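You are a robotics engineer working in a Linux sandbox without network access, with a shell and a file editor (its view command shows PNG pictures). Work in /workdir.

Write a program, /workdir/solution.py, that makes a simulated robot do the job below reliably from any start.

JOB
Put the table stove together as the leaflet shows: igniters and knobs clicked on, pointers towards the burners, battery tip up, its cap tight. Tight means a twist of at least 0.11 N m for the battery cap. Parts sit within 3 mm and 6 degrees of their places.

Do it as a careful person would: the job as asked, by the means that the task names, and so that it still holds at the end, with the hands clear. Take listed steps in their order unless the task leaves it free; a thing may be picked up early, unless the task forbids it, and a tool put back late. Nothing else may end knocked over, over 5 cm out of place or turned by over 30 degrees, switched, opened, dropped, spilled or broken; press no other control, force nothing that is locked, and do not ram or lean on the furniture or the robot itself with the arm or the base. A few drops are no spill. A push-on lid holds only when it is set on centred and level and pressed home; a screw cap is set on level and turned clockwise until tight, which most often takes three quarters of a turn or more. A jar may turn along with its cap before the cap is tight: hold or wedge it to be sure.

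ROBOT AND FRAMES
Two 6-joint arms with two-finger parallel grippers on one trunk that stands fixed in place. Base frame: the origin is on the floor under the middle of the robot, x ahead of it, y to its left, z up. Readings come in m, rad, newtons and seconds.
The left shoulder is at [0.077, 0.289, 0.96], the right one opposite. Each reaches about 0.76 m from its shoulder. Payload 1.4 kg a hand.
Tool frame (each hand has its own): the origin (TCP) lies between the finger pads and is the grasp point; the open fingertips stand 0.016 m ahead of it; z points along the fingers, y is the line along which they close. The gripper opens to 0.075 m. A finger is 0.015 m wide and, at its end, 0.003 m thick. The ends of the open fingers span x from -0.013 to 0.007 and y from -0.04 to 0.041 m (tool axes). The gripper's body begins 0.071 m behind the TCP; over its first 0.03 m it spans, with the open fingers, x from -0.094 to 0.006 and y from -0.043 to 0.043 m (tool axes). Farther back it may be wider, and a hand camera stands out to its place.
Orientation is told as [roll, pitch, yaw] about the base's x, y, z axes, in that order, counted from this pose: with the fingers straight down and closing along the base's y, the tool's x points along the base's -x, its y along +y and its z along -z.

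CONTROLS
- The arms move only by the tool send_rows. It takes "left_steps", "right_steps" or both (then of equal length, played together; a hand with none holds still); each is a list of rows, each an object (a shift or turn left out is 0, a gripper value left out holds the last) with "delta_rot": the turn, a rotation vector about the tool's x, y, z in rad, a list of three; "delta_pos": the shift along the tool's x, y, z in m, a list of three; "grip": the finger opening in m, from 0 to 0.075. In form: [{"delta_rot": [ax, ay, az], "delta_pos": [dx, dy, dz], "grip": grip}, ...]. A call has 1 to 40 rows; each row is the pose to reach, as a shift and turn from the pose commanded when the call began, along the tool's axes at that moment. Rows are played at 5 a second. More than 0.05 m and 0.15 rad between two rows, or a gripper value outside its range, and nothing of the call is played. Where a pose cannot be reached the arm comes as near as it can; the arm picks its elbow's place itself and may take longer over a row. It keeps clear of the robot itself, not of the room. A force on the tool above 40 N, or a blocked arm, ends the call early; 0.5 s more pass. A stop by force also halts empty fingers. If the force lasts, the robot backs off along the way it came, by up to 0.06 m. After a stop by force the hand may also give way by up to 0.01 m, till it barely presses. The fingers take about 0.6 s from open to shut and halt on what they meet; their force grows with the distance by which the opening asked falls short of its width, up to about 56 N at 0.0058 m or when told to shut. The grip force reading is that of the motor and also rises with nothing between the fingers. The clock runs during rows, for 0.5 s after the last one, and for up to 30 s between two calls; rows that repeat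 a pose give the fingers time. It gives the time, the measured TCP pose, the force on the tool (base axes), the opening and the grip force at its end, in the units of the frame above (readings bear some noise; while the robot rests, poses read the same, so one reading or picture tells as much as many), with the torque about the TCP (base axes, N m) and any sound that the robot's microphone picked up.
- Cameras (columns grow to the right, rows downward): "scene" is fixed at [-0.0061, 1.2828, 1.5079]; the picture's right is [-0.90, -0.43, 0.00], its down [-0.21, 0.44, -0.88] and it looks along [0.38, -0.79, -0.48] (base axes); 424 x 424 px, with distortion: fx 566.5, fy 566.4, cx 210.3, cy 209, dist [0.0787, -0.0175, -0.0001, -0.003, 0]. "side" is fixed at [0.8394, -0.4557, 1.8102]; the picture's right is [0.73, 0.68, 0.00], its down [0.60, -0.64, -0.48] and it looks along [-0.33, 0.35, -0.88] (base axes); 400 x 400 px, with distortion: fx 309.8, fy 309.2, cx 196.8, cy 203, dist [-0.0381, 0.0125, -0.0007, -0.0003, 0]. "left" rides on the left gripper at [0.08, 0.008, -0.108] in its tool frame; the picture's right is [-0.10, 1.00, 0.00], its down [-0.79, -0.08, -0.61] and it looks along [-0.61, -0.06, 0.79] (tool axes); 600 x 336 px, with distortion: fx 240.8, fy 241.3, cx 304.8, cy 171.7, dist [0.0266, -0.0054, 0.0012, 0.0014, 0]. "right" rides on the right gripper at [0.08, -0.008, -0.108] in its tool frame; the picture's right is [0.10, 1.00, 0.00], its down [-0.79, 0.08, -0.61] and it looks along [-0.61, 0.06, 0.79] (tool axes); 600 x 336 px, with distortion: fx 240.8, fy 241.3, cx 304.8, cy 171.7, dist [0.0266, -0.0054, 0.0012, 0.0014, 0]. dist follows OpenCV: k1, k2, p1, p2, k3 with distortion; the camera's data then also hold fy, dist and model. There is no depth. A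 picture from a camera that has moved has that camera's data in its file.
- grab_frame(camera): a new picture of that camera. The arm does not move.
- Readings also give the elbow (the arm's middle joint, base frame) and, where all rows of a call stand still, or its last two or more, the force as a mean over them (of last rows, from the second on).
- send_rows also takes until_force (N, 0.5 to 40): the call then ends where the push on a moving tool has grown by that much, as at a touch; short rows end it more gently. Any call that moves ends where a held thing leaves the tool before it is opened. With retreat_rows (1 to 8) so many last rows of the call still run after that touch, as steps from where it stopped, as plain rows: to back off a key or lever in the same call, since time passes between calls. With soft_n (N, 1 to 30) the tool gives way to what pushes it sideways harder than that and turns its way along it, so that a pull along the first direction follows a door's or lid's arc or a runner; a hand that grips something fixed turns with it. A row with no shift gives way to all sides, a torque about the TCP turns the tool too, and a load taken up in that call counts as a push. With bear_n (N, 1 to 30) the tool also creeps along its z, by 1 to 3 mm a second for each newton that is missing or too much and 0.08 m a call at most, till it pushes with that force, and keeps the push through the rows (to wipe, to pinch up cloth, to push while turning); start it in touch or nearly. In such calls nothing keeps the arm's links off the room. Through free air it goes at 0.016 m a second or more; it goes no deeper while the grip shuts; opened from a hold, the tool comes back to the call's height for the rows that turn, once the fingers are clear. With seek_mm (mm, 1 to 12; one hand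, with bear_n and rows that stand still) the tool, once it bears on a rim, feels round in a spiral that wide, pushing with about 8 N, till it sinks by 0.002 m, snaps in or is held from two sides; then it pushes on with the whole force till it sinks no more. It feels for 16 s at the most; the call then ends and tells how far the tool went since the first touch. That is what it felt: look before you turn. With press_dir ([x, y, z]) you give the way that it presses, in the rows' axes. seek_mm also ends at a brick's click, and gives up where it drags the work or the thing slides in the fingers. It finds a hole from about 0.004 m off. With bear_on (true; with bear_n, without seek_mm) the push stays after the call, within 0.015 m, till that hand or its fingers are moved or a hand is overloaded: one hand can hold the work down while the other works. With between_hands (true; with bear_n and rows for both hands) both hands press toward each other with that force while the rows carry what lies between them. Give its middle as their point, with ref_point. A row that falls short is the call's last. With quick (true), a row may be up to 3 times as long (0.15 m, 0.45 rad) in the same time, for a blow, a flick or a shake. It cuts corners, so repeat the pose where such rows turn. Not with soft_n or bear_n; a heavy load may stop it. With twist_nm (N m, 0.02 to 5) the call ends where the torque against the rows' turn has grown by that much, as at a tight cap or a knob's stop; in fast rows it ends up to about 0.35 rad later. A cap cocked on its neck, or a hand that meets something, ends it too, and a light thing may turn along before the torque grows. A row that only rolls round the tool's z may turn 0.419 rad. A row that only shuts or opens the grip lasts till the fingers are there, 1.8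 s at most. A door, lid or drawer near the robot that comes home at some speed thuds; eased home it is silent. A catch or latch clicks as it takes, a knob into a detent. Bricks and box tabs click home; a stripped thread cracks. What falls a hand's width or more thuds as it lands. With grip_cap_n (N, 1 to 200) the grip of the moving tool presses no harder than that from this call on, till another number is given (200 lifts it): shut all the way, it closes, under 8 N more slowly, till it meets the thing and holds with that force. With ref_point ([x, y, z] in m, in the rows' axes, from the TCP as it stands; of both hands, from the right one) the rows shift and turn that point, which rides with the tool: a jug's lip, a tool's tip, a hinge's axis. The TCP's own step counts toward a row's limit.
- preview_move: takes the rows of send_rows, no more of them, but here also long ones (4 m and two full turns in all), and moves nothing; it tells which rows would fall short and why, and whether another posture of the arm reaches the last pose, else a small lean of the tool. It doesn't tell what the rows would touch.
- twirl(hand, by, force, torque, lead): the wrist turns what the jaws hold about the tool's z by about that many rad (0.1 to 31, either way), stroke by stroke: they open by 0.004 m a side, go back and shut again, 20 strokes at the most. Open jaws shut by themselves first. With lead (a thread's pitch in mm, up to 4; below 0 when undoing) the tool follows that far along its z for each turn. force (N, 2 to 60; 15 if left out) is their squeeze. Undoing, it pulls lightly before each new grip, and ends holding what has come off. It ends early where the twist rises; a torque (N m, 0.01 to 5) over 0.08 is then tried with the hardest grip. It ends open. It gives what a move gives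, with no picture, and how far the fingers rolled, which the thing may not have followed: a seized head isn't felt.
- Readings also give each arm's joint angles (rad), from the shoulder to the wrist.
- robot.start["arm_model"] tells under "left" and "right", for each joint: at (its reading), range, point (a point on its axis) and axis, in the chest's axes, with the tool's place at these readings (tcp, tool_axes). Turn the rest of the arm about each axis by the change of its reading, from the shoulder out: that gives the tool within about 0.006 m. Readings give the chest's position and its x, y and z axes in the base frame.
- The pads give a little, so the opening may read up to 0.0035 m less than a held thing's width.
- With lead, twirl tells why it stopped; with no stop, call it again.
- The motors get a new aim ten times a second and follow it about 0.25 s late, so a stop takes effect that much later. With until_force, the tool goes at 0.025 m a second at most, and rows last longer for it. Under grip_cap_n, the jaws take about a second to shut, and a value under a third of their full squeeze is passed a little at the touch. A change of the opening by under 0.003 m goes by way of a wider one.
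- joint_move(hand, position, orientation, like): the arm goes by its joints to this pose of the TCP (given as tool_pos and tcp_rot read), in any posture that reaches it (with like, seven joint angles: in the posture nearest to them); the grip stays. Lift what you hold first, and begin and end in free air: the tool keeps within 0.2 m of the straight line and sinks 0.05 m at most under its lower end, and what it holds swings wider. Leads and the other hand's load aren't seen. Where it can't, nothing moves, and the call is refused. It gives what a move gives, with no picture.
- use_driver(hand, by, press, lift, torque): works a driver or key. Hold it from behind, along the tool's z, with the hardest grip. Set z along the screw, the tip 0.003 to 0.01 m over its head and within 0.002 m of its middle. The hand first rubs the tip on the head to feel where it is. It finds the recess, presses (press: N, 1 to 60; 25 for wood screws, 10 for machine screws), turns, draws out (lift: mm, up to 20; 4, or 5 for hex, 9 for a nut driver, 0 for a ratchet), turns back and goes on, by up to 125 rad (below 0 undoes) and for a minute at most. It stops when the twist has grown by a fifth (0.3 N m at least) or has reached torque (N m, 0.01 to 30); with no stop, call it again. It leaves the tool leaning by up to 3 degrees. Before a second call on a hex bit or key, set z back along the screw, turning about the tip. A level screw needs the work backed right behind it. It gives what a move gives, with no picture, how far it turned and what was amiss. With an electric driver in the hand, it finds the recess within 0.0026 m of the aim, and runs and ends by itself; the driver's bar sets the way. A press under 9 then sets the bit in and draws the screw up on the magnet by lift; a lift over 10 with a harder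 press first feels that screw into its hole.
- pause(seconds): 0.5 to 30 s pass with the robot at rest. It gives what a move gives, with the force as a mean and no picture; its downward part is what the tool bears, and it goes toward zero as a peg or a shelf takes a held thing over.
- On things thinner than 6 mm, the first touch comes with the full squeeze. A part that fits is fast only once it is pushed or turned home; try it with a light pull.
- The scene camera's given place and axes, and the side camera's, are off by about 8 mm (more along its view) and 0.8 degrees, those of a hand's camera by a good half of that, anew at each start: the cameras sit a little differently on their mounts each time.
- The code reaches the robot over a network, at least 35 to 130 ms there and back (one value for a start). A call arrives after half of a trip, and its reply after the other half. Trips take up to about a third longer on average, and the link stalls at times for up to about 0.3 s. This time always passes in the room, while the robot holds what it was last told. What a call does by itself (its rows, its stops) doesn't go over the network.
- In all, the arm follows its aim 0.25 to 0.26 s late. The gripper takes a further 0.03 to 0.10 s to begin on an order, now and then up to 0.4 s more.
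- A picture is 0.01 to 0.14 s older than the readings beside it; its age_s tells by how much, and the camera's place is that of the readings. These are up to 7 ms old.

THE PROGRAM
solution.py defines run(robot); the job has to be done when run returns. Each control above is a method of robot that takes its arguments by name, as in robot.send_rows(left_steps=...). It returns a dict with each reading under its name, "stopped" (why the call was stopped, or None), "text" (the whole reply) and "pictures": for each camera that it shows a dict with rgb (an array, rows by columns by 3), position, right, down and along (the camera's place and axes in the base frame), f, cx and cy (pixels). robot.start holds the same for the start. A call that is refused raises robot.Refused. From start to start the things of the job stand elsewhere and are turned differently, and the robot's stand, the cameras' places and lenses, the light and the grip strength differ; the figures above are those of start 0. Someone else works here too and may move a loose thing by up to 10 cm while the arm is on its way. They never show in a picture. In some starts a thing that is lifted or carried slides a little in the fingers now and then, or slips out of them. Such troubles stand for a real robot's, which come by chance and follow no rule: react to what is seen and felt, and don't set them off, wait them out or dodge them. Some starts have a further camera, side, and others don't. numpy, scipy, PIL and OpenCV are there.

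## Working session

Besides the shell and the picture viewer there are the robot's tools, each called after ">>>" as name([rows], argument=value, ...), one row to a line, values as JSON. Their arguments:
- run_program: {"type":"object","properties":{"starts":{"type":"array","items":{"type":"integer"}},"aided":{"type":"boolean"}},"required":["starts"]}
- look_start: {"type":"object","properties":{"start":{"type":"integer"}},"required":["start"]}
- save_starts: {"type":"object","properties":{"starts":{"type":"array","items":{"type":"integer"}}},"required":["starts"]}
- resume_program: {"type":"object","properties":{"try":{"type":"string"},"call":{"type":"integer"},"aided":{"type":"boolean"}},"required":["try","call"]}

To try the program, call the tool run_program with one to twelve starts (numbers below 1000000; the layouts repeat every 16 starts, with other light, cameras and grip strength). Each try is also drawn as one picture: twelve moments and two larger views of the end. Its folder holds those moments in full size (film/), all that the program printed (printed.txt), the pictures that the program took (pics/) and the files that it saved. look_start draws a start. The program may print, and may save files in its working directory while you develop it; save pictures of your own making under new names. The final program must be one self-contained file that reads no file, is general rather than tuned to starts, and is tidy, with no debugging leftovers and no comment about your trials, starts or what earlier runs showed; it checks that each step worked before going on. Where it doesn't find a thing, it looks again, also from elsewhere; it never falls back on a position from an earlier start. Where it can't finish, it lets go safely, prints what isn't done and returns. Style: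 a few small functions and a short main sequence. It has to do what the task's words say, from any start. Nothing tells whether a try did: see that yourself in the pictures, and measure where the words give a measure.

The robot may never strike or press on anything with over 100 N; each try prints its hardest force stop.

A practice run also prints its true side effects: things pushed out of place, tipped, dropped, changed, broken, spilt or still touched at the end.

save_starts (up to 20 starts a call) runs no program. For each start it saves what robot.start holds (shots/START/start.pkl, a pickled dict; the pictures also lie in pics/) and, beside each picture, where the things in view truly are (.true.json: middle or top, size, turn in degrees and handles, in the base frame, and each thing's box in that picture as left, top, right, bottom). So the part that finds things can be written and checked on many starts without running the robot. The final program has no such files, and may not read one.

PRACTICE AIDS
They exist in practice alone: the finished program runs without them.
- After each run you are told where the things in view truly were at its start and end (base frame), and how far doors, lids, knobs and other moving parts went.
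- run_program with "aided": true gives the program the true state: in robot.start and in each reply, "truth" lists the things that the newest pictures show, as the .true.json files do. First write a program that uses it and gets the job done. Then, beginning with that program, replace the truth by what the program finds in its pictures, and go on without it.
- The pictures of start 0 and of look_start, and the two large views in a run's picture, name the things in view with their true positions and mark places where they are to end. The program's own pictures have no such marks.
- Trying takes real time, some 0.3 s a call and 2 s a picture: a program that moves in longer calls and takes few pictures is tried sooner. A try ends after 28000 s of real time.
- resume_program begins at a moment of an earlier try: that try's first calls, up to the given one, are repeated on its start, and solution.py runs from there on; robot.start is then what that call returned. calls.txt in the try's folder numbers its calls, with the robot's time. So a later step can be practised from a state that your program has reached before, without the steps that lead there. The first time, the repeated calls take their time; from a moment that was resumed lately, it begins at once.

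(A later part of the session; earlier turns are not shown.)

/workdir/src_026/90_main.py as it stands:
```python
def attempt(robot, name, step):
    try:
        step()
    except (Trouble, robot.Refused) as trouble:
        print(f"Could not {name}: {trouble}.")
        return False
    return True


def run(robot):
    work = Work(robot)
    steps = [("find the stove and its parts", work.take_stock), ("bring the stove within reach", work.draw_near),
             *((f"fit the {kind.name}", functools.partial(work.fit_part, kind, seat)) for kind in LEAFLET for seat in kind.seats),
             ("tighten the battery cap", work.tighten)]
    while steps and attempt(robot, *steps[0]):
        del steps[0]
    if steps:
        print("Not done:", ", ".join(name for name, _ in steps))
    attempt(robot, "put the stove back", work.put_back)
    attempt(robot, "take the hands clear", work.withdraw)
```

```bash
cd /workdir; ls src; cat src/90_main.py; wc -l solution.py
```

```text
10_geometry.py
20_shapes.py
25_things.py
30_vision.py
35_finding.py
40_hand.py
50_arm.py
60_scene.py
70_plan.py
80_work.py
90_main.py
def attempt(robot, name, step):
    try:
        step()
    except (Trouble, Lost, robot.Refused) as trouble:
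        print(f"Could not {name}: {trouble}.")
        return False
    return True


def run(robot):
    work = Work(robot)
    steps = [("find the stove and its parts", work.take_stock), ("bring the stove within reach", work.draw_near),
             *((f"fit the {kind.name}", functools.partial(work.fit_part, kind, seat)) for kind in LEAFLET for seat in kind.seats),
             ("tighten the battery cap", work.tighten)]
    while steps and attempt(robot, *steps[0]):
        del steps[0]
    if steps:
        print("Not done:", ", ".join(name for name, _ in steps))
    attempt(robot, "take the hands clear", work.withdraw)
1920 solution.py
```

```bash
cd /workdir; grep -n "^# ---" solution.py; head -c 300 src/80_work.py | cat -A | head -8; cat dev/build.py
```

```text
24:# ---------------------------------------------------------------- poses (4 x 4 matrices)
105:# ---------------------------------------------------------------- shapes
191:# ---------------------------------------------------------------- the stove and its parts (in mm)
278:# ---------------------------------------------------------------- fitting shapes to pictures
483:# ---------------------------------------------------------------- finding parts
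750:# ---------------------------------------------------------------- the hand
814:# ---------------------------------------------------------------- the arms
1099:# ---------------------------------------------------------------- moving about the table
1214:# ---------------------------------------------------------------- planning grasps
1334:# ---------------------------------------------------------------- the work
# ---------------------------------------------------------------- the work$
$
PARKED = np.array([-0.78, 0.05, 1.65, 1.4, 1.57, 0])$
STEADY, PINCH = spread(0.4, 0.15), np.array([0, 0, 0.01])$
TRIES, TWIST, EASY_REACH, LITTLE, SWING = 20, 0.25, 0.595, 0.045, 31$
$
$
def tube_of(stove_pose):$
import glob,sys
def core(upto='99'):
    return ''.join(open(f).read() for f in sorted(glob.glob('/workdir/src/*.py')) if f.split('/')[-1][:2]<=upto)
if __name__=='__main__':
    extra=''.join('\n'+open(f).read() for f in sys.argv[1:])
    open('/workdir/solution.py','w').write(core()+extra)
    compile(open('/workdir/solution.py').read(),'solution.py','exec')
```

```bash
cd /workdir; python - <<'E'
p='src/90_main.py'
s=open(p).read()
open(p,'w').write("\n\n# ---------------------------------------------------------------- the job\n\n"+s)
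E
python dev/build.py; tail -32 solution.py; sed -n 1,24p solution.py; md5sum solution.py; cp -r src src_030
```

```text
                tight = self.screw_down(arm, cap, grasp, angle)
            arm.rise(0.04)
            if tight:
                return
        raise Trouble("it did not get tight")

    def withdraw(self):
        for arm in self.arms:
            self.park(arm)


# ---------------------------------------------------------------- the job

def attempt(robot, name, step):
    try:
        step()
    except (Trouble, Lost, robot.Refused) as trouble:
        print(f"Could not {name}: {trouble}.")
        return False
    return True


def run(robot):
    work = Work(robot)
    steps = [("find the stove and its parts", work.take_stock), ("bring the stove within reach", work.draw_near),
             *((f"fit the {kind.name}", functools.partial(work.fit_part, kind, seat)) for kind in LEAFLET for seat in kind.seats),
             ("tighten the battery cap", work.tighten)]
    while steps and attempt(robot, *steps[0]):
        del steps[0]
    if steps:
        print("Not done:", ", ".join(name for name, _ in steps))
    attempt(robot, "take the hands clear", work.withdraw)
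"""Puts the table stove together.

The hand cameras find the stove and its parts by fitting their shapes to the pictures, and each sight of the stove
corrects the arm's pose. The parts are fitted in the leaflet's order, each one checked by sight or by its click,
and the battery cap is turned till it stops the hand.
"""
import contextlib
import functools
import itertools
from types import SimpleNamespace

import cv2
import numpy as np
from scipy.linalg import block_diag
from scipy.spatial.transform import Rotation

MM = 0.001
DEG = np.pi / 180
AHEAD, LEFT, UP = np.eye(3)
FLAT = AHEAD + LEFT
FINGERS_DOWN = np.diag([-1.0, 1.0, -1.0, 1.0])


# ---------------------------------------------------------------- poses (4 x 4 matrices)
48f5c322819527a1e02da0b5291cc39b  solution.py
```

>>> run_program(starts=[1216,1217,1218,1219,1220,1221,1222,1223,1224,1225,1226,1227])

```text
start 1216: the program ran to its end; ended at 2304 s after 1012 calls; force stops 2, the hardest at 40 N; side effects: none; picture: runs/029_start1216/film.png
truly, at the start (base frame, m): table stove body middle [0.574, 0.03, 0.788], turned -90.0 degrees; large spill ring middle [0.699, 0.329, 0.756], turned -10.0 degrees; large burner base middle [0.528, 0.28, 0.761], turned -90.0 degrees; large flame ring middle [0.479, 0.417, 0.756], turned 6.0 degrees; large burner cap middle [0.443, 0.561, 0.754], turned -104.0 degrees; large pan support middle [0.619, 0.548, 0.778], turned -85.0 degrees; knob collar middle [0.402, 0.45, 0.754], turned 43.0 degrees; small spill ring middle [0.653, -0.26, 0.756], turned -90.0 degrees; small burner base middle [0.382, -0.301, 0.761], turned 6.0 degrees; small flame ring middle [0.355, -0.173, 0.751], turned -103.0 degrees; small burner cap middle [0.387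, -0.394, 0.757], turned 25.0 degrees; small pan support middle [0.629, -0.445, 0.778], turned 81.0 degrees; knob collar middle [0.492, -0.448, 0.754], turned 52.0 degrees; battery middle [0.341, 0.007, 0.747], turned -91.0 degrees; igniter middle [0.415, -0.136, 0.762], turned -139.0 degrees; control knob middle [0.36, 0.31, 0.757], turned 80.0 degrees
truly, at the end (base frame, m): table stove body middle [0.575, 0.03, 0.788], turned -90.0 degrees; large spill ring middle [0.596, 0.125, 0.811], turned -54.0 degrees; large burner base middle [0.596, 0.125, 0.819], turned -76.0 degrees; large flame ring middle [0.597, 0.125, 0.832], turned 36.0 degrees; large burner cap middle [0.597, 0.125, 0.839], turned 153.0 degrees; large pan support middle [0.597, 0.125, 0.833], turned 180.0 degrees; knob collar middle [0.488, 0.125, 0.809], turned 29.0 degrees; small spill ring middle [0.596, -0.064, 0.811], turned -65.0 degrees; small burner base middle [0.596, -0.065, 0.819], turned 92.0 degrees; small flame ring middle [0.597, -0.065, 0.832], turned -71.0 degrees; small burner cap middle [0.597, -0.066, 0.839], turned 101.0 degrees; small pan support middle [0.597, -0.064, 0.833], turned 180.0 degrees; knob collar middle [0.488, -0.065, 0.809], turned 82.0 degrees; battery middle [0.488, 0.031, 0.797], turned 82.0 degrees; igniter middle [0.559, 0.125, 0.83], turned -110.0 degrees; control knob middle [0.488, 0.125, 0.825], turned -94.0 degrees

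start 1217: the program ran to its end; ended at 2575 s after 1157 calls; force stops 0; side effects: none; picture: runs/029_start1217/film.png
truly, at the start (base frame, m): table stove body middle [0.624, 0.08, 0.788], turned -90.0 degrees; large spill ring middle [0.703, 0.37, 0.756], turned -90.0 degrees; large burner base middle [0.409, 0.322, 0.755], turned -50.0 degrees; large flame ring middle [0.573, 0.425, 0.756], turned -90.0 degrees; large burner cap middle [0.494, 0.532, 0.757], turned 35.0 degrees; large pan support middle [0.671, 0.586, 0.778], turned 11.0 degrees; knob collar middle [0.508, 0.415, 0.754], turned -94.0 degrees; small spill ring middle [0.753, -0.241, 0.756], turned 148.0 degrees; small burner base middle [0.542, -0.356, 0.761], turned -150.0 degrees; small flame ring middle [0.413, -0.096, 0.753], turned -119.0 degrees; small burner cap middle [0.461, -0.407, 0.757], turned -101.0 degrees; small pan support middle [0.694, -0.43, 0.778], turned -35.0 degrees; knob collar middle [0.581, -0.276, 0.754], turned 170.0 degrees; battery middle [0.399, 0.142, 0.765], turned 28.0 degrees; igniter middle [0.409, 0.012, 0.752], turned 147.0 degrees; control knob middle [0.444, 0.131, 0.761], turned 33.0 degrees
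truly, at the end (base frame, m): table stove body middle [0.629, 0.079, 0.788], turned -90.0 degrees; large spill ring middle [0.651, 0.175, 0.811], turned -135.0 degrees; large burner base middle [0.65, 0.174, 0.819], turned -47.0 degrees; large flame ring middle [0.65, 0.174, 0.832], turned -167.0 degrees; large burner cap middle [0.649, 0.175, 0.839], turned -58.0 degrees; large pan support middle [0.651, 0.175, 0.833], turned 1.0 degrees; knob collar middle [0.543, 0.174, 0.809], turned -123.0 degrees; small spill ring middle [0.65, -0.016, 0.811], turned 166.0 degrees; small burner base middle [0.65, -0.016, 0.819], turned -109.0 degrees; small flame ring middle [0.651, -0.016, 0.832], turned -3.0 degrees; small burner cap middle [0.65, -0.016, 0.839], turned -12.0 degrees; small pan support middle [0.651, -0.016, 0.833], turned 0.0 degrees; knob collar middle [0.541, -0.015, 0.809], turned 168.0 degrees; battery middle [0.542, 0.08, 0.797], turned -18.0 degrees; igniter middle [0.613, 0.174, 0.83], turned 132.0 degrees; control knob middle [0.542, 0.174, 0.825], turned -91.0 degrees

start 1218: the program ran to its end; ended at 1836 s after 793 calls; force stops 0; side effects: none; picture: runs/029_start1218/film.png
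truly, at the start (base frame, m): table stove body middle [0.474, -0.02, 0.788], turned -90.0 degrees; large spill ring middle [0.553, 0.27, 0.756], turned -90.0 degrees; large burner base middle [0.428, 0.23, 0.761], turned -90.0 degrees; large flame ring middle [0.402, 0.329, 0.756], turned -177.0 degrees; large burner cap middle [0.406, 0.435, 0.757], turned -5.0 degrees; large pan support middle [0.538, 0.425, 0.778], turned -90.0 degrees; knob collar middle [0.288, 0.326, 0.754], turned 33.0 degrees; small spill ring middle [0.537, -0.314, 0.756], turned 167.0 degrees; small burner base middle [0.259, -0.23, 0.751], turned 159.0 degrees; small flame ring middle [0.318, -0.441, 0.756], turned -79.0 degrees; small burner cap middle [0.388, -0.534, 0.757], turned 63.0 degrees; small pan support middle [0.538, -0.465, 0.778], turned -90.0 degrees; knob collar middle [0.342, -0.308, 0.754], turned 65.0 degrees; battery middle [0.306, 0.019, 0.775], turned -151.0 degrees; igniter middle [0.246, 0.056, 0.746], turned 91.0 degrees; control knob middle [0.29, 0.456, 0.761], turned 63.0 degrees
truly, at the end (base frame, m): table stove body middle [0.474, -0.02, 0.788], turned -90.0 degrees; large spill ring middle [0.495, 0.075, 0.811], turned -107.0 degrees; large burner base middle [0.495, 0.076, 0.819], turned -31.0 degrees; large flame ring middle [0.495, 0.076, 0.832], turned 91.0 degrees; large burner cap middle [0.495, 0.075, 0.839], turned -96.0 degrees; large pan support middle [0.496, 0.075, 0.833], turned 180.0 degrees; knob collar middle [0.387, 0.075, 0.809], turned 63.0 degrees; small spill ring middle [0.496, -0.115, 0.811], turned 148.0 degrees; small burner base middle [0.495, -0.115, 0.819], turned 83.0 degrees; small flame ring middle [0.494, -0.115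, 0.832], turned -79.0 degrees; small burner cap middle [0.494, -0.115, 0.839], turned 61.0 degrees; small pan support middle [0.496, -0.115, 0.833], turned 0.0 degrees; knob collar middle [0.387, -0.115, 0.809], turned 49.0 degrees; battery middle [0.387, -0.02, 0.797], turned -6.0 degrees; igniter middle [0.465, -0.115, 0.83], turned 170.0 degrees; control knob middle [0.387, 0.075, 0.825], turned -90.0 degrees

start 1219: the program ran to its end; ended at 1663 s after 746 calls; force stops 0; side effects: none; picture: runs/029_start1219/film.png
truly, at the start (base frame, m): table stove body middle [0.472, 0.023, 0.788], turned -90.0 degrees; large spill ring middle [0.55, 0.313, 0.756], turned -90.0 degrees; large burner base middle [0.257, 0.195, 0.755], turned -155.0 degrees; large flame ring middle [0.419, 0.367, 0.756], turned -90.0 degrees; large burner cap middle [0.348, 0.534, 0.757], turned 49.0 degrees; large pan support middle [0.534, 0.468, 0.778], turned -90.0 degrees; knob collar middle [0.413, 0.261, 0.754], turned 158.0 degrees; small spill ring middle [0.553, -0.267, 0.756], turned -90.0 degrees; small burner base middle [0.4, -0.236, 0.761], turned 107.0 degrees; small flame ring middle [0.357, -0.34, 0.756], turned -93.0 degrees; small burner cap middle [0.397, -0.453, 0.757], turned 32.0 degrees; small pan support middle [0.557, -0.421, 0.778], turned -6.0 degrees; knob collar middle [0.32, -0.457, 0.754], turned -29.0 degrees; battery middle [0.295, -0.368, 0.775], turned 39.0 degrees; igniter middle [0.327, -0.156, 0.762], turned -172.0 degrees; control knob middle [0.315, 0.458, 0.761], turned 167.0 degrees
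truly, at the end (base frame, m): table stove body middle [0.472, 0.023, 0.788], turned -90.0 degrees; large spill ring middle [0.493, 0.117, 0.811], turned -117.0 degrees; large burner base middle [0.493, 0.118, 0.819], turned 51.0 degrees; large flame ring middle [0.493, 0.118, 0.832], turned -59.0 degrees; large burner cap middle [0.493, 0.119, 0.839], turned -11.0 degrees; large pan support middle [0.493, 0.117, 0.833], turned 180.0 degrees; knob collar middle [0.385, 0.118, 0.809], turned 128.0 degrees; small spill ring middle [0.494, -0.073, 0.811], turned -121.0 degrees; small burner base middle [0.494, -0.073, 0.819], turned 79.0 degrees; small flame ring middle [0.493, -0.073, 0.832], turned -121.0 degrees; small burner cap middle [0.494, -0.073, 0.839], turned -27.0 degrees; small pan support middle [0.495, -0.073, 0.833], turned 90.0 degrees; knob collar middle [0.385, -0.073, 0.809], turned 1.0 degrees; battery middle [0.386, 0.022, 0.797], turned 40.0 degrees; igniter middle [0.464, -0.072, 0.83], turned -36.0 degrees; control knob middle [0.385, 0.117, 0.825], turned -90.0 degrees

start 1220: the program ran to its end; ended at 1348 s after 592 calls; force stops 0; side effects: none; picture: runs/029_start1220/film.png
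truly, at the start (base frame, m): table stove body middle [0.524, -0.07, 0.788], turned -90.0 degrees; large spill ring middle [0.603, 0.22, 0.756], turned -90.0 degrees; large burner base middle [0.466, 0.384, 0.761], turned 95.0 degrees; large flame ring middle [0.473, 0.275, 0.756], turned -90.0 degrees; large burner cap middle [0.351, 0.364, 0.757], turned 59.0 degrees; large pan support middle [0.588, 0.375, 0.778], turned -90.0 degrees; knob collar middle [0.315, 0.114, 0.752], turned -79.0 degrees; small spill ring middle [0.701, -0.382, 0.754], turned -86.0 degrees; small burner base middle [0.368, -0.239, 0.761], turned 8.0 degrees; small flame ring middle [0.357, -0.156, 0.756], turned 125.0 degrees; small burner cap middle [0.436, -0.563, 0.757], turned -143.0 degrees; small pan support middle [0.564, -0.579, 0.778], turned 78.0 degrees; knob collar middle [0.408, -0.363, 0.754], turned 20.0 degrees; battery middle [0.703, -0.244, 0.765], turned 34.0 degrees; igniter middle [0.406, 0.178, 0.762], turned 162.0 degrees; control knob middle [0.328, 0.177, 0.761], turned 120.0 degrees
truly, at the end (base frame, m): table stove body middle [0.484, -0.071, 0.788], turned -90.0 degrees; large spill ring middle [0.506, 0.024, 0.811], turned -123.0 degrees; large burner base middle [0.466, 0.384, 0.761], turned 95.0 degrees; large flame ring middle [0.473, 0.275, 0.756], turned -90.0 degrees; large burner cap middle [0.351, 0.364, 0.757], turned 59.0 degrees; large pan support middle [0.588, 0.375, 0.778], turned -90.0 degrees; knob collar middle [0.314, 0.114, 0.752], turned -79.0 degrees; small spill ring middle [0.701, -0.382, 0.754], turned -86.0 degrees; small burner base middle [0.546, -0.365, 0.761], turned 39.0 degrees; small flame ring middle [0.417, -0.479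, 0.756], turned 94.0 degrees; small burner cap middle [0.436, -0.563, 0.757], turned -143.0 degrees; small pan support middle [0.564, -0.579, 0.778], turned 78.0 degrees; knob collar middle [0.408, -0.363, 0.754], turned 20.0 degrees; battery middle [0.703, -0.244, 0.765], turned 34.0 degrees; igniter middle [0.406, 0.178, 0.762], turned 162.0 degrees; control knob middle [0.328, 0.177, 0.761], turned 120.0 degrees
Could not fit the small spill ring: it was not found.
Not done: fit the small spill ring, fit the igniter, fit the igniter, fit the large burner base, fit the small burner base, fit the large flame ring, fit the small flame ring, fit the large burner cap, fit the small burner cap, fit the large pan support, fit the small pan support, fit the knob collar, fit the knob collar, fit the knob, fit the knob, fit the battery, fit the battery cap, tighten the battery cap

start 1221: the program ran to its end; ended at 2667 s after 1134 calls; force stops 0; side effects: none; picture: runs/029_start1221/film.png
truly, at the start (base frame, m): table stove body middle [0.574, -0.02, 0.788], turned -90.0 degrees; large spill ring middle [0.645, 0.3, 0.756], turned 94.0 degrees; large burner base middle [0.358, 0.105, 0.755], turned -54.0 degrees; large flame ring middle [0.511, 0.293, 0.756], turned -23.0 degrees; large burner cap middle [0.417, 0.444, 0.757], turned -110.0 degrees; large pan support middle [0.632, 0.491, 0.778], turned 48.0 degrees; knob collar middle [0.388, 0.355, 0.754], turned 146.0 degrees; small spill ring middle [0.653, -0.31, 0.756], turned -90.0 degrees; small burner base middle [0.512, -0.379, 0.761], turned 102.0 degrees; small flame ring middle [0.375, -0.373, 0.756], turned -110.0 degrees; small burner cap middle [0.445, -0.502, 0.757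], turned 19.0 degrees; small pan support middle [0.638, -0.465, 0.778], turned -90.0 degrees; knob collar middle [0.366, -0.192, 0.752], turned -48.0 degrees; battery middle [0.365, -0.085, 0.765], turned -58.0 degrees; igniter middle [0.358, 0.294, 0.746], turned -89.0 degrees; control knob middle [0.476, 0.219, 0.761], turned -16.0 degrees
truly, at the end (base frame, m): table stove body middle [0.534, 0.037, 0.788], turned -100.0 degrees; large spill ring middle [0.572, 0.126, 0.811], turned 57.0 degrees; large burner base middle [0.571, 0.127, 0.819], turned -5.0 degrees; large flame ring middle [0.572, 0.127, 0.832], turned -96.0 degrees; large burner cap middle [0.572, 0.127, 0.839], turned 133.0 degrees; large pan support middle [0.573, 0.125, 0.833], turned -10.0 degrees; knob collar middle [0.464, 0.146, 0.809], turned 60.0 degrees; small spill ring middle [0.537, -0.061, 0.811], turned -81.0 degrees; small burner base middle [0.538, -0.06, 0.819], turned 135.0 degrees; small flame ring middle [0.539, -0.06, 0.832], turned -138.0 degrees; small burner cap middle [0.539, -0.06, 0.839], turned -83.0 degrees; small pan support middle [0.538, -0.062, 0.833], turned -10.0 degrees; knob collar middle [0.432, -0.042, 0.809], turned 125.0 degrees; battery middle [0.448, 0.052, 0.797], turned 6.0 degrees; control knob middle [0.465, 0.146, 0.825], turned -100.0 degrees; igniter middle [0.508, -0.055, 0.83], turned 40.0 degrees

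start 1222: the program ran to its end; ended at 1396 s after 601 calls; force stops 0; side effects: none; picture: runs/029_start1222/film.png
truly, at the start (base frame, m): table stove body middle [0.474, 0.03, 0.788], turned -90.0 degrees; large spill ring middle [0.553, 0.32, 0.756], turned -90.0 degrees; large burner base middle [0.278, 0.2, 0.761], turned 100.0 degrees; large flame ring middle [0.279, 0.48, 0.756], turned -155.0 degrees; large burner cap middle [0.309, 0.305, 0.757], turned 96.0 degrees; large pan support middle [0.532, 0.507, 0.778], turned -62.0 degrees; knob collar middle [0.37, 0.554, 0.753], turned -25.0 degrees; small spill ring middle [0.608, -0.273, 0.756], turned 96.0 degrees; small burner base middle [0.297, -0.33, 0.761], turned -165.0 degrees; small flame ring middle [0.388, -0.361, 0.756], turned 121.0 degrees; small burner cap middle [0.315, -0.149, 0.757], turned 8.0 degrees; small pan support middle [0.515, -0.514, 0.775], turned -47.0 degrees; knob collar middle [0.262, -0.243, 0.751], turned -47.0 degrees; battery middle [0.256, -0.087, 0.765], turned -172.0 degrees; igniter middle [0.26, 0.093, 0.752], turned -62.0 degrees; control knob middle [0.354, 0.405, 0.761], turned 87.0 degrees
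truly, at the end (base frame, m): table stove body middle [0.474, 0.03, 0.788], turned -90.0 degrees; large spill ring middle [0.553, 0.32, 0.756], turned -90.0 degrees; large burner base middle [0.278, 0.2, 0.761], turned 100.0 degrees; large flame ring middle [0.279, 0.48, 0.756], turned -155.0 degrees; large burner cap middle [0.309, 0.305, 0.757], turned 96.0 degrees; large pan support middle [0.532, 0.507, 0.778], turned -62.0 degrees; knob collar middle [0.37, 0.554, 0.753], turned -25.0 degrees; small spill ring middle [0.614, -0.263, 0.756], turned 88.0 degrees; small burner base middle [0.297, -0.33, 0.761], turned -165.0 degrees; small flame ring middle [0.388, -0.361, 0.756], turned 121.0 degrees; small burner cap middle [0.315, -0.149, 0.757], turned 8.0 degrees; small pan support middle [0.515, -0.514, 0.775], turned -47.0 degrees; knob collar middle [0.262, -0.243, 0.751], turned -47.0 degrees; battery middle [0.256, -0.087, 0.765], turned -172.0 degrees; igniter middle [0.26, 0.093, 0.752], turned -62.0 degrees; control knob middle [0.354, 0.405, 0.761], turned 87.0 degrees
Could not fit the large spill ring: it was not found.
Not done: fit the large spill ring, fit the small spill ring, fit the igniter, fit the igniter, fit the large burner base, fit the small burner base, fit the large flame ring, fit the small flame ring, fit the large burner cap, fit the small burner cap, fit the large pan support, fit the small pan support, fit the knob collar, fit the knob collar, fit the knob, fit the knob, fit the battery, fit the battery cap, tighten the battery cap

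start 1223: the program ran to its end; ended at 1702 s after 752 calls; force stops 0; side effects: none; picture: runs/029_start1223/film.png
truly, at the start (base frame, m): table stove body middle [0.524, -0.07, 0.788], turned -90.0 degrees; large spill ring middle [0.603, 0.22, 0.756], turned -90.0 degrees; large burner base middle [0.444, 0.273, 0.761], turned -108.0 degrees; large flame ring middle [0.353, 0.378, 0.756], turned 82.0 degrees; large burner cap middle [0.346, 0.289, 0.757], turned 42.0 degrees; large pan support middle [0.541, 0.477, 0.775], turned 2.0 degrees; knob collar middle [0.345, 0.116, 0.754], turned -172.0 degrees; small spill ring middle [0.631, -0.378, 0.756], turned -146.0 degrees; small burner base middle [0.33, -0.323, 0.761], turned 86.0 degrees; small flame ring middle [0.417, -0.492, 0.756], turned 26.0 degrees; small burner cap middle [0.428, -0.602, 0.752], turned 171.0 degrees; small pan support middle [0.554, -0.56, 0.778], turned -111.0 degrees; knob collar middle [0.401, -0.424, 0.754], turned 104.0 degrees; battery middle [0.353, -0.097, 0.775], turned 124.0 degrees; igniter middle [0.346, -0.056, 0.762], turned 81.0 degrees; control knob middle [0.404, 0.184, 0.761], turned -114.0 degrees
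truly, at the end (base frame, m): table stove body middle [0.524, -0.07, 0.788], turned -90.0 degrees; large spill ring middle [0.545, 0.024, 0.811], turned -101.0 degrees; large burner base middle [0.546, 0.024, 0.819], turned -91.0 degrees; large flame ring middle [0.546, 0.024, 0.832], turned 99.0 degrees; large burner cap middle [0.547, 0.024, 0.839], turned 74.0 degrees; large pan support middle [0.544, 0.024, 0.833], turned -89.0 degrees; knob collar middle [0.437, 0.024, 0.809], turned 131.0 degrees; small spill ring middle [0.546, -0.165, 0.811], turned -116.0 degrees; small burner base middle [0.545, -0.166, 0.819], turned 28.0 degrees; small flame ring middle [0.545, -0.166, 0.832], turned 14.0 degrees; small burner cap middle [0.546, -0.166, 0.839], turned -131.0 degrees; small pan support middle [0.547, -0.165, 0.833], turned 0.0 degrees; knob collar middle [0.437, -0.165, 0.809], turned 106.0 degrees; battery middle [0.437, -0.07, 0.797], turned 142.0 degrees; igniter middle [0.508, 0.025, 0.83], turned 113.0 degrees; control knob middle [0.437, 0.025, 0.825], turned -91.0 degrees

start 1224: the program ran to its end; ended at 1620 s after 744 calls; force stops 0; side effects: none; picture: runs/029_start1224/film.png
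truly, at the start (base frame, m): table stove body middle [0.524, 0.03, 0.788], turned -90.0 degrees; large spill ring middle [0.68, 0.352, 0.756], turned -32.0 degrees; large burner base middle [0.441, 0.278, 0.761], turned -180.0 degrees; large flame ring middle [0.381, 0.431, 0.756], turned -6.0 degrees; large burner cap middle [0.371, 0.512, 0.757], turned 91.0 degrees; large pan support middle [0.561, 0.572, 0.776], turned 5.0 degrees; knob collar middle [0.305, 0.291, 0.75], turned 16.0 degrees; small spill ring middle [0.603, -0.26, 0.756], turned -90.0 degrees; small burner base middle [0.31, -0.295, 0.751], turned -80.0 degrees; small flame ring middle [0.313, -0.172, 0.753], turned 32.0 degrees; small burner cap middle [0.456, -0.459, 0.757], turned -91.0 degrees; small pan support middle [0.593, -0.517, 0.775], turned -16.0 degrees; knob collar middle [0.416, -0.313, 0.754], turned -109.0 degrees; battery middle [0.378, 0.037, 0.775], turned -20.0 degrees; igniter middle [0.304, -0.047, 0.752], turned -123.0 degrees; control knob middle [0.52, 0.438, 0.761], turned -111.0 degrees
truly, at the end (base frame, m): table stove body middle [0.524, 0.03, 0.788], turned -90.0 degrees; large spill ring middle [0.547, 0.124, 0.811], turned -23.0 degrees; large burner base middle [0.546, 0.125, 0.819], turned -137.0 degrees; large flame ring middle [0.546, 0.125, 0.832], turned 7.0 degrees; large burner cap middle [0.546, 0.125, 0.839], turned 104.0 degrees; large pan support middle [0.547, 0.124, 0.833], turned -90.0 degrees; knob collar middle [0.438, 0.125, 0.809], turned -120.0 degrees; small spill ring middle [0.545, -0.065, 0.811], turned -63.0 degrees; small burner base middle [0.545, -0.065, 0.819], turned -66.0 degrees; small flame ring middle [0.545, -0.065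, 0.832], turned 136.0 degrees; small burner cap middle [0.545, -0.066, 0.839], turned -63.0 degrees; small pan support middle [0.546, -0.065, 0.833], turned 90.0 degrees; knob collar middle [0.438, -0.065, 0.809], turned -50.0 degrees; battery middle [0.437, 0.03, 0.797], turned -54.0 degrees; igniter middle [0.515, -0.065, 0.83], turned -110.0 degrees; control knob middle [0.437, 0.125, 0.825], turned -90.0 degrees

start 1225: the program ran to its end; ended at 1817 s after 711 calls; force stops 0; side effects: none; picture: runs/029_start1225/film.png
truly, at the start (base frame, m): table stove body middle [0.574, 0.03, 0.788], turned -90.0 degrees; large spill ring middle [0.653, 0.32, 0.756], turned -90.0 degrees; large burner base middle [0.519, 0.285, 0.761], turned 101.0 degrees; large flame ring middle [0.471, 0.438, 0.756], turned 51.0 degrees; large burner cap middle [0.445, 0.545, 0.757], turned 90.0 degrees; large pan support middle [0.625, 0.545, 0.778], turned -60.0 degrees; knob collar middle [0.374, 0.372, 0.754], turned -62.0 degrees; small spill ring middle [0.653, -0.26, 0.756], turned -90.0 degrees; small burner base middle [0.498, -0.22, 0.761], turned -120.0 degrees; small flame ring middle [0.411, -0.437, 0.756], turned 83.0 degrees; small burner cap middle [0.412, -0.327, 0.757], turned 148.0 degrees; small pan support middle [0.637, -0.477, 0.778], turned -91.0 degrees; knob collar middle [0.479, -0.504, 0.751], turned -6.0 degrees; battery middle [0.347, -0.139, 0.765], turned 19.0 degrees; igniter middle [0.746, 0.074, 0.748], turned 71.0 degrees; control knob middle [0.377, 0.273, 0.761], turned 69.0 degrees
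truly, at the end (base frame, m): table stove body middle [0.529, 0.034, 0.788], turned -90.0 degrees; large spill ring middle [0.552, 0.129, 0.811], turned -105.0 degrees; large burner base middle [0.518, 0.285, 0.761], turned 101.0 degrees; large flame ring middle [0.47, 0.438, 0.756], turned 51.0 degrees; large burner cap middle [0.444, 0.545, 0.757], turned 90.0 degrees; large pan support middle [0.624, 0.545, 0.778], turned -60.0 degrees; knob collar middle [0.373, 0.372, 0.754], turned -62.0 degrees; small spill ring middle [0.55, -0.06, 0.811], turned -54.0 degrees; small burner base middle [0.498, -0.22, 0.761], turned -120.0 degrees; small flame ring middle [0.411, -0.437, 0.756], turned 83.0 degrees; small burner cap middle [0.412, -0.327, 0.757], turned 148.0 degrees; small pan support middle [0.637, -0.477, 0.778], turned -91.0 degrees; knob collar middle [0.479, -0.504, 0.751], turned -5.0 degrees; battery middle [0.347, -0.139, 0.765], turned 19.0 degrees; igniter middle [0.746, 0.074, 0.748], turned 67.0 degrees; control knob middle [0.376, 0.273, 0.761], turned 69.0 degrees
Could not fit the igniter: it was not found.
Not done: fit the igniter, fit the large burner base, fit the small burner base, fit the large flame ring, fit the small flame ring, fit the large burner cap, fit the small burner cap, fit the large pan support, fit the small pan support, fit the knob collar, fit the knob collar, fit the knob, fit the knob, fit the battery, fit the battery cap, tighten the battery cap

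start 1226: the program ran to its end; ended at 2163 s after 920 calls; force stops 0; side effects: none; picture: runs/029_start1226/film.png
truly, at the start (base frame, m): table stove body middle [0.424, -0.12, 0.788], turned -90.0 degrees; large spill ring middle [0.503, 0.17, 0.756], turned -90.0 degrees; large burner base middle [0.378, 0.13, 0.761], turned -90.0 degrees; large flame ring middle [0.373, 0.225, 0.756], turned -90.0 degrees; large burner cap middle [0.242, 0.344, 0.757], turned -132.0 degrees; large pan support middle [0.467, 0.394, 0.778], turned -78.0 degrees; knob collar middle [0.231, 0.256, 0.754], turned -50.0 degrees; small spill ring middle [0.503, -0.41, 0.756], turned -90.0 degrees; small burner base middle [0.309, -0.508, 0.761], turned -96.0 degrees; small flame ring middle [0.363, -0.361, 0.756], turned 91.0 degrees; small burner cap middle [0.33, -0.653, 0.752], turned -16.0 degrees; small pan support middle [0.491, -0.615, 0.778], turned 68.0 degrees; knob collar middle [0.234, -0.482, 0.754], turned 28.0 degrees; battery middle [0.193, -0.131, 0.765], turned -71.0 degrees; igniter middle [0.321, 0.124, 0.762], turned 176.0 degrees; control knob middle [0.209, 0.19, 0.756], turned 83.0 degrees
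truly, at the end (base frame, m): table stove body middle [0.453, -0.101, 0.788], turned -99.0 degrees; large spill ring middle [0.488, -0.01, 0.811], turned -128.0 degrees; large burner base middle [0.489, -0.01, 0.819], turned -136.0 degrees; large flame ring middle [0.488, -0.01, 0.832], turned -171.0 degrees; large burner cap middle [0.489, -0.01, 0.839], turned 87.0 degrees; large pan support middle [0.489, -0.011, 0.833], turned 171.0 degrees; knob collar middle [0.382, 0.007, 0.809], turned -131.0 degrees; small spill ring middle [0.459, -0.198, 0.811], turned -83.0 degrees; small burner base middle [0.459, -0.198, 0.819], turned -72.0 degrees; small flame ring middle [0.458, -0.198, 0.832], turned 115.0 degrees; small burner cap middle [0.458, -0.198, 0.839], turned 2.0 degrees; small pan support middle [0.459, -0.198, 0.833], turned 171.0 degrees; knob collar middle [0.352, -0.181, 0.809], turned 68.0 degrees; igniter middle [0.452, -0.004, 0.83], turned 125.0 degrees; control knob middle [0.352, -0.181, 0.825], turned -98.0 degrees; igniter middle [0.429, -0.193, 0.83], turned 111.0 degrees

start 1227: the program ran to its end; ended at 2702 s after 1190 calls; force stops 0; side effects: none; picture: runs/029_start1227/film.png
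truly, at the start (base frame, m): table stove body middle [0.624, -0.074, 0.788], turned 86.0 degrees; large spill ring middle [0.703, 0.22, 0.756], turned -90.0 degrees; large burner base middle [0.578, 0.18, 0.761], turned -90.0 degrees; large flame ring middle [0.556, 0.3, 0.756], turned 134.0 degrees; large burner cap middle [0.525, 0.437, 0.757], turned 65.0 degrees; large pan support middle [0.701, 0.396, 0.778], turned -81.0 degrees; knob collar middle [0.417, 0.251, 0.752], turned 20.0 degrees; small spill ring middle [0.682, -0.41, 0.756], turned -118.0 degrees; small burner base middle [0.557, -0.378, 0.761], turned -85.0 degrees; small flame ring middle [0.532, -0.597, 0.754], turned 168.0 degrees; small burner cap middle [0.411, -0.506, 0.752], turned 103.0 degrees; small pan support middle [0.71, -0.581, 0.778], turned 98.0 degrees; knob collar middle [0.408, -0.388, 0.75], turned -12.0 degrees; battery middle [0.407, -0.276, 0.765], turned 30.0 degrees; igniter middle [0.47, 0.325, 0.762], turned -162.0 degrees; control knob middle [0.505, 0.157, 0.761], turned 167.0 degrees
truly, at the end (base frame, m): table stove body middle [0.549, -0.071, 0.788], turned 77.0 degrees; large spill ring middle [0.507, -0.158, 0.811], turned -119.0 degrees; large burner base middle [0.508, -0.159, 0.819], turned -89.0 degrees; large flame ring middle [0.508, -0.16, 0.832], turned 150.0 degrees; large burner cap middle [0.508, -0.16, 0.839], turned 51.0 degrees; large pan support middle [0.507, -0.157, 0.833], turned 166.0 degrees; knob collar middle [0.656, 0.002, 0.809], turned 18.0 degrees; small spill ring middle [0.551, 0.027, 0.811], turned -73.0 degrees; small burner base middle [0.551, 0.026, 0.819], turned -52.0 degrees; small flame ring middle [0.551, 0.026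, 0.832], turned -102.0 degrees; small burner cap middle [0.552, 0.026, 0.839], turned 134.0 degrees; small pan support middle [0.552, 0.027, 0.833], turned 167.0 degrees; knob collar middle [0.613, -0.183, 0.809], turned -22.0 degrees; battery middle [0.634, -0.09, 0.797], turned 1.0 degrees; igniter middle [0.58, 0.02, 0.83], turned -145.0 degrees; control knob middle [0.656, 0.002, 0.825], turned 75.0 degrees
```

```bash
cd /workdir; md5sum solution.py; for s in 1220 1222; do echo == $s; cat runs/029_start$s/printed.txt; ls runs/029_start$s/pics | wc -l; done; head -c 1500 runs/029_start1222/calls.txt
```

```text
48f5c322819527a1e02da0b5291cc39b  solution.py
== 1220
Could not fit the small spill ring: it was not found.
Not done: fit the small spill ring, fit the igniter, fit the igniter, fit the large burner base, fit the small burner base, fit the large flame ring, fit the small flame ring, fit the large burner cap, fit the small burner cap, fit the large pan support, fit the small pan support, fit the knob collar, fit the knob collar, fit the knob, fit the knob, fit the battery, fit the battery cap, tighten the battery cap
528
== 1222
Could not fit the large spill ring: it was not found.
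Not done: fit the large spill ring, fit the small spill ring, fit the igniter, fit the igniter, fit the large burner base, fit the small burner base, fit the large flame ring, fit the small flame ring, fit the large burner cap, fit the small burner cap, fit the large pan support, fit the small pan support, fit the knob collar, fit the knob collar, fit the knob, fit the knob, fit the battery, fit the battery cap, tighten the battery cap
580
1 0.9 s joint_move
2 1.8 s joint_move
3 5.2 s send_rows
4 7.6 s send_rows
5 7.7 s grab_frame
6 13.8 s send_rows
7 13.9 s grab_frame
8 19.8 s send_rows
9 19.9 s grab_frame
10 23.6 s send_rows
11 23.7 s grab_frame
12 28.6 s send_rows
13 33.6 s send_rows
14 33.7 s grab_frame
15 40.1 s send_rows
16 40.2 s grab_frame
17 46.1 s send_rows
18 46.2 s grab_frame
19 49.9 s send_rows
20 50.0 s grab_frame
21 56.4 s send_rows
22 59.2 s send_rows
23 59.3 s grab_frame
24 64.3 s send_rows
25 64.4 s grab_frame
26 70.9 s send_rows
27 71.0 s grab_frame
28 74.4 s send_rows
29 74.5 s grab_frame
30 79.0 s send_rows
31 79.0 s grab_frame
32 81.9 s send_rows
33 81.9 s grab_frame
34 87.2 s send_rows
35 87.2 s grab_frame
36 89.7 s send_rows
37 89.8 s grab_frame
38 92.5 s send_rows
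39 92.6 s grab_frame
40 96.1 s send_rows
41 96.1 s grab_frame
42 99.4 s send_rows
43 99.5 s grab_frame
44 104.4 s send_rows
45 104.5 s grab_frame
46 108.7 s send_rows
47 108.8 s grab_frame
48 115.1 s send_rows
49 119.2 s send_rows
50 119.2 s grab_frame
51 122.1 s send_rows
52 122.2 s grab_frame
53 128.7 s send_rows
54 128.8 s grab_frame
55 134.4 s send_rows
56 134.5 s grab_frame
57 138.6 s send_rows
58 138.7 s grab_frame
59 142.5 s send_rows
60 142.6 s grab_frame
61 146.1 s send_rows
62 146.2 s grab_frame
63 148.7 s send_rows
64 148.8 s grab_frame
65 151.1 s send_rows
66 151.1 s grab_frame
67 154.0 s send_rows
68 154.1 s grab_frame
69 157.0 s send_rows
70 157.1 s grab_frame
71 191.5 s send_rows
72 191.6 s grab_frame
73 194.9 s
```

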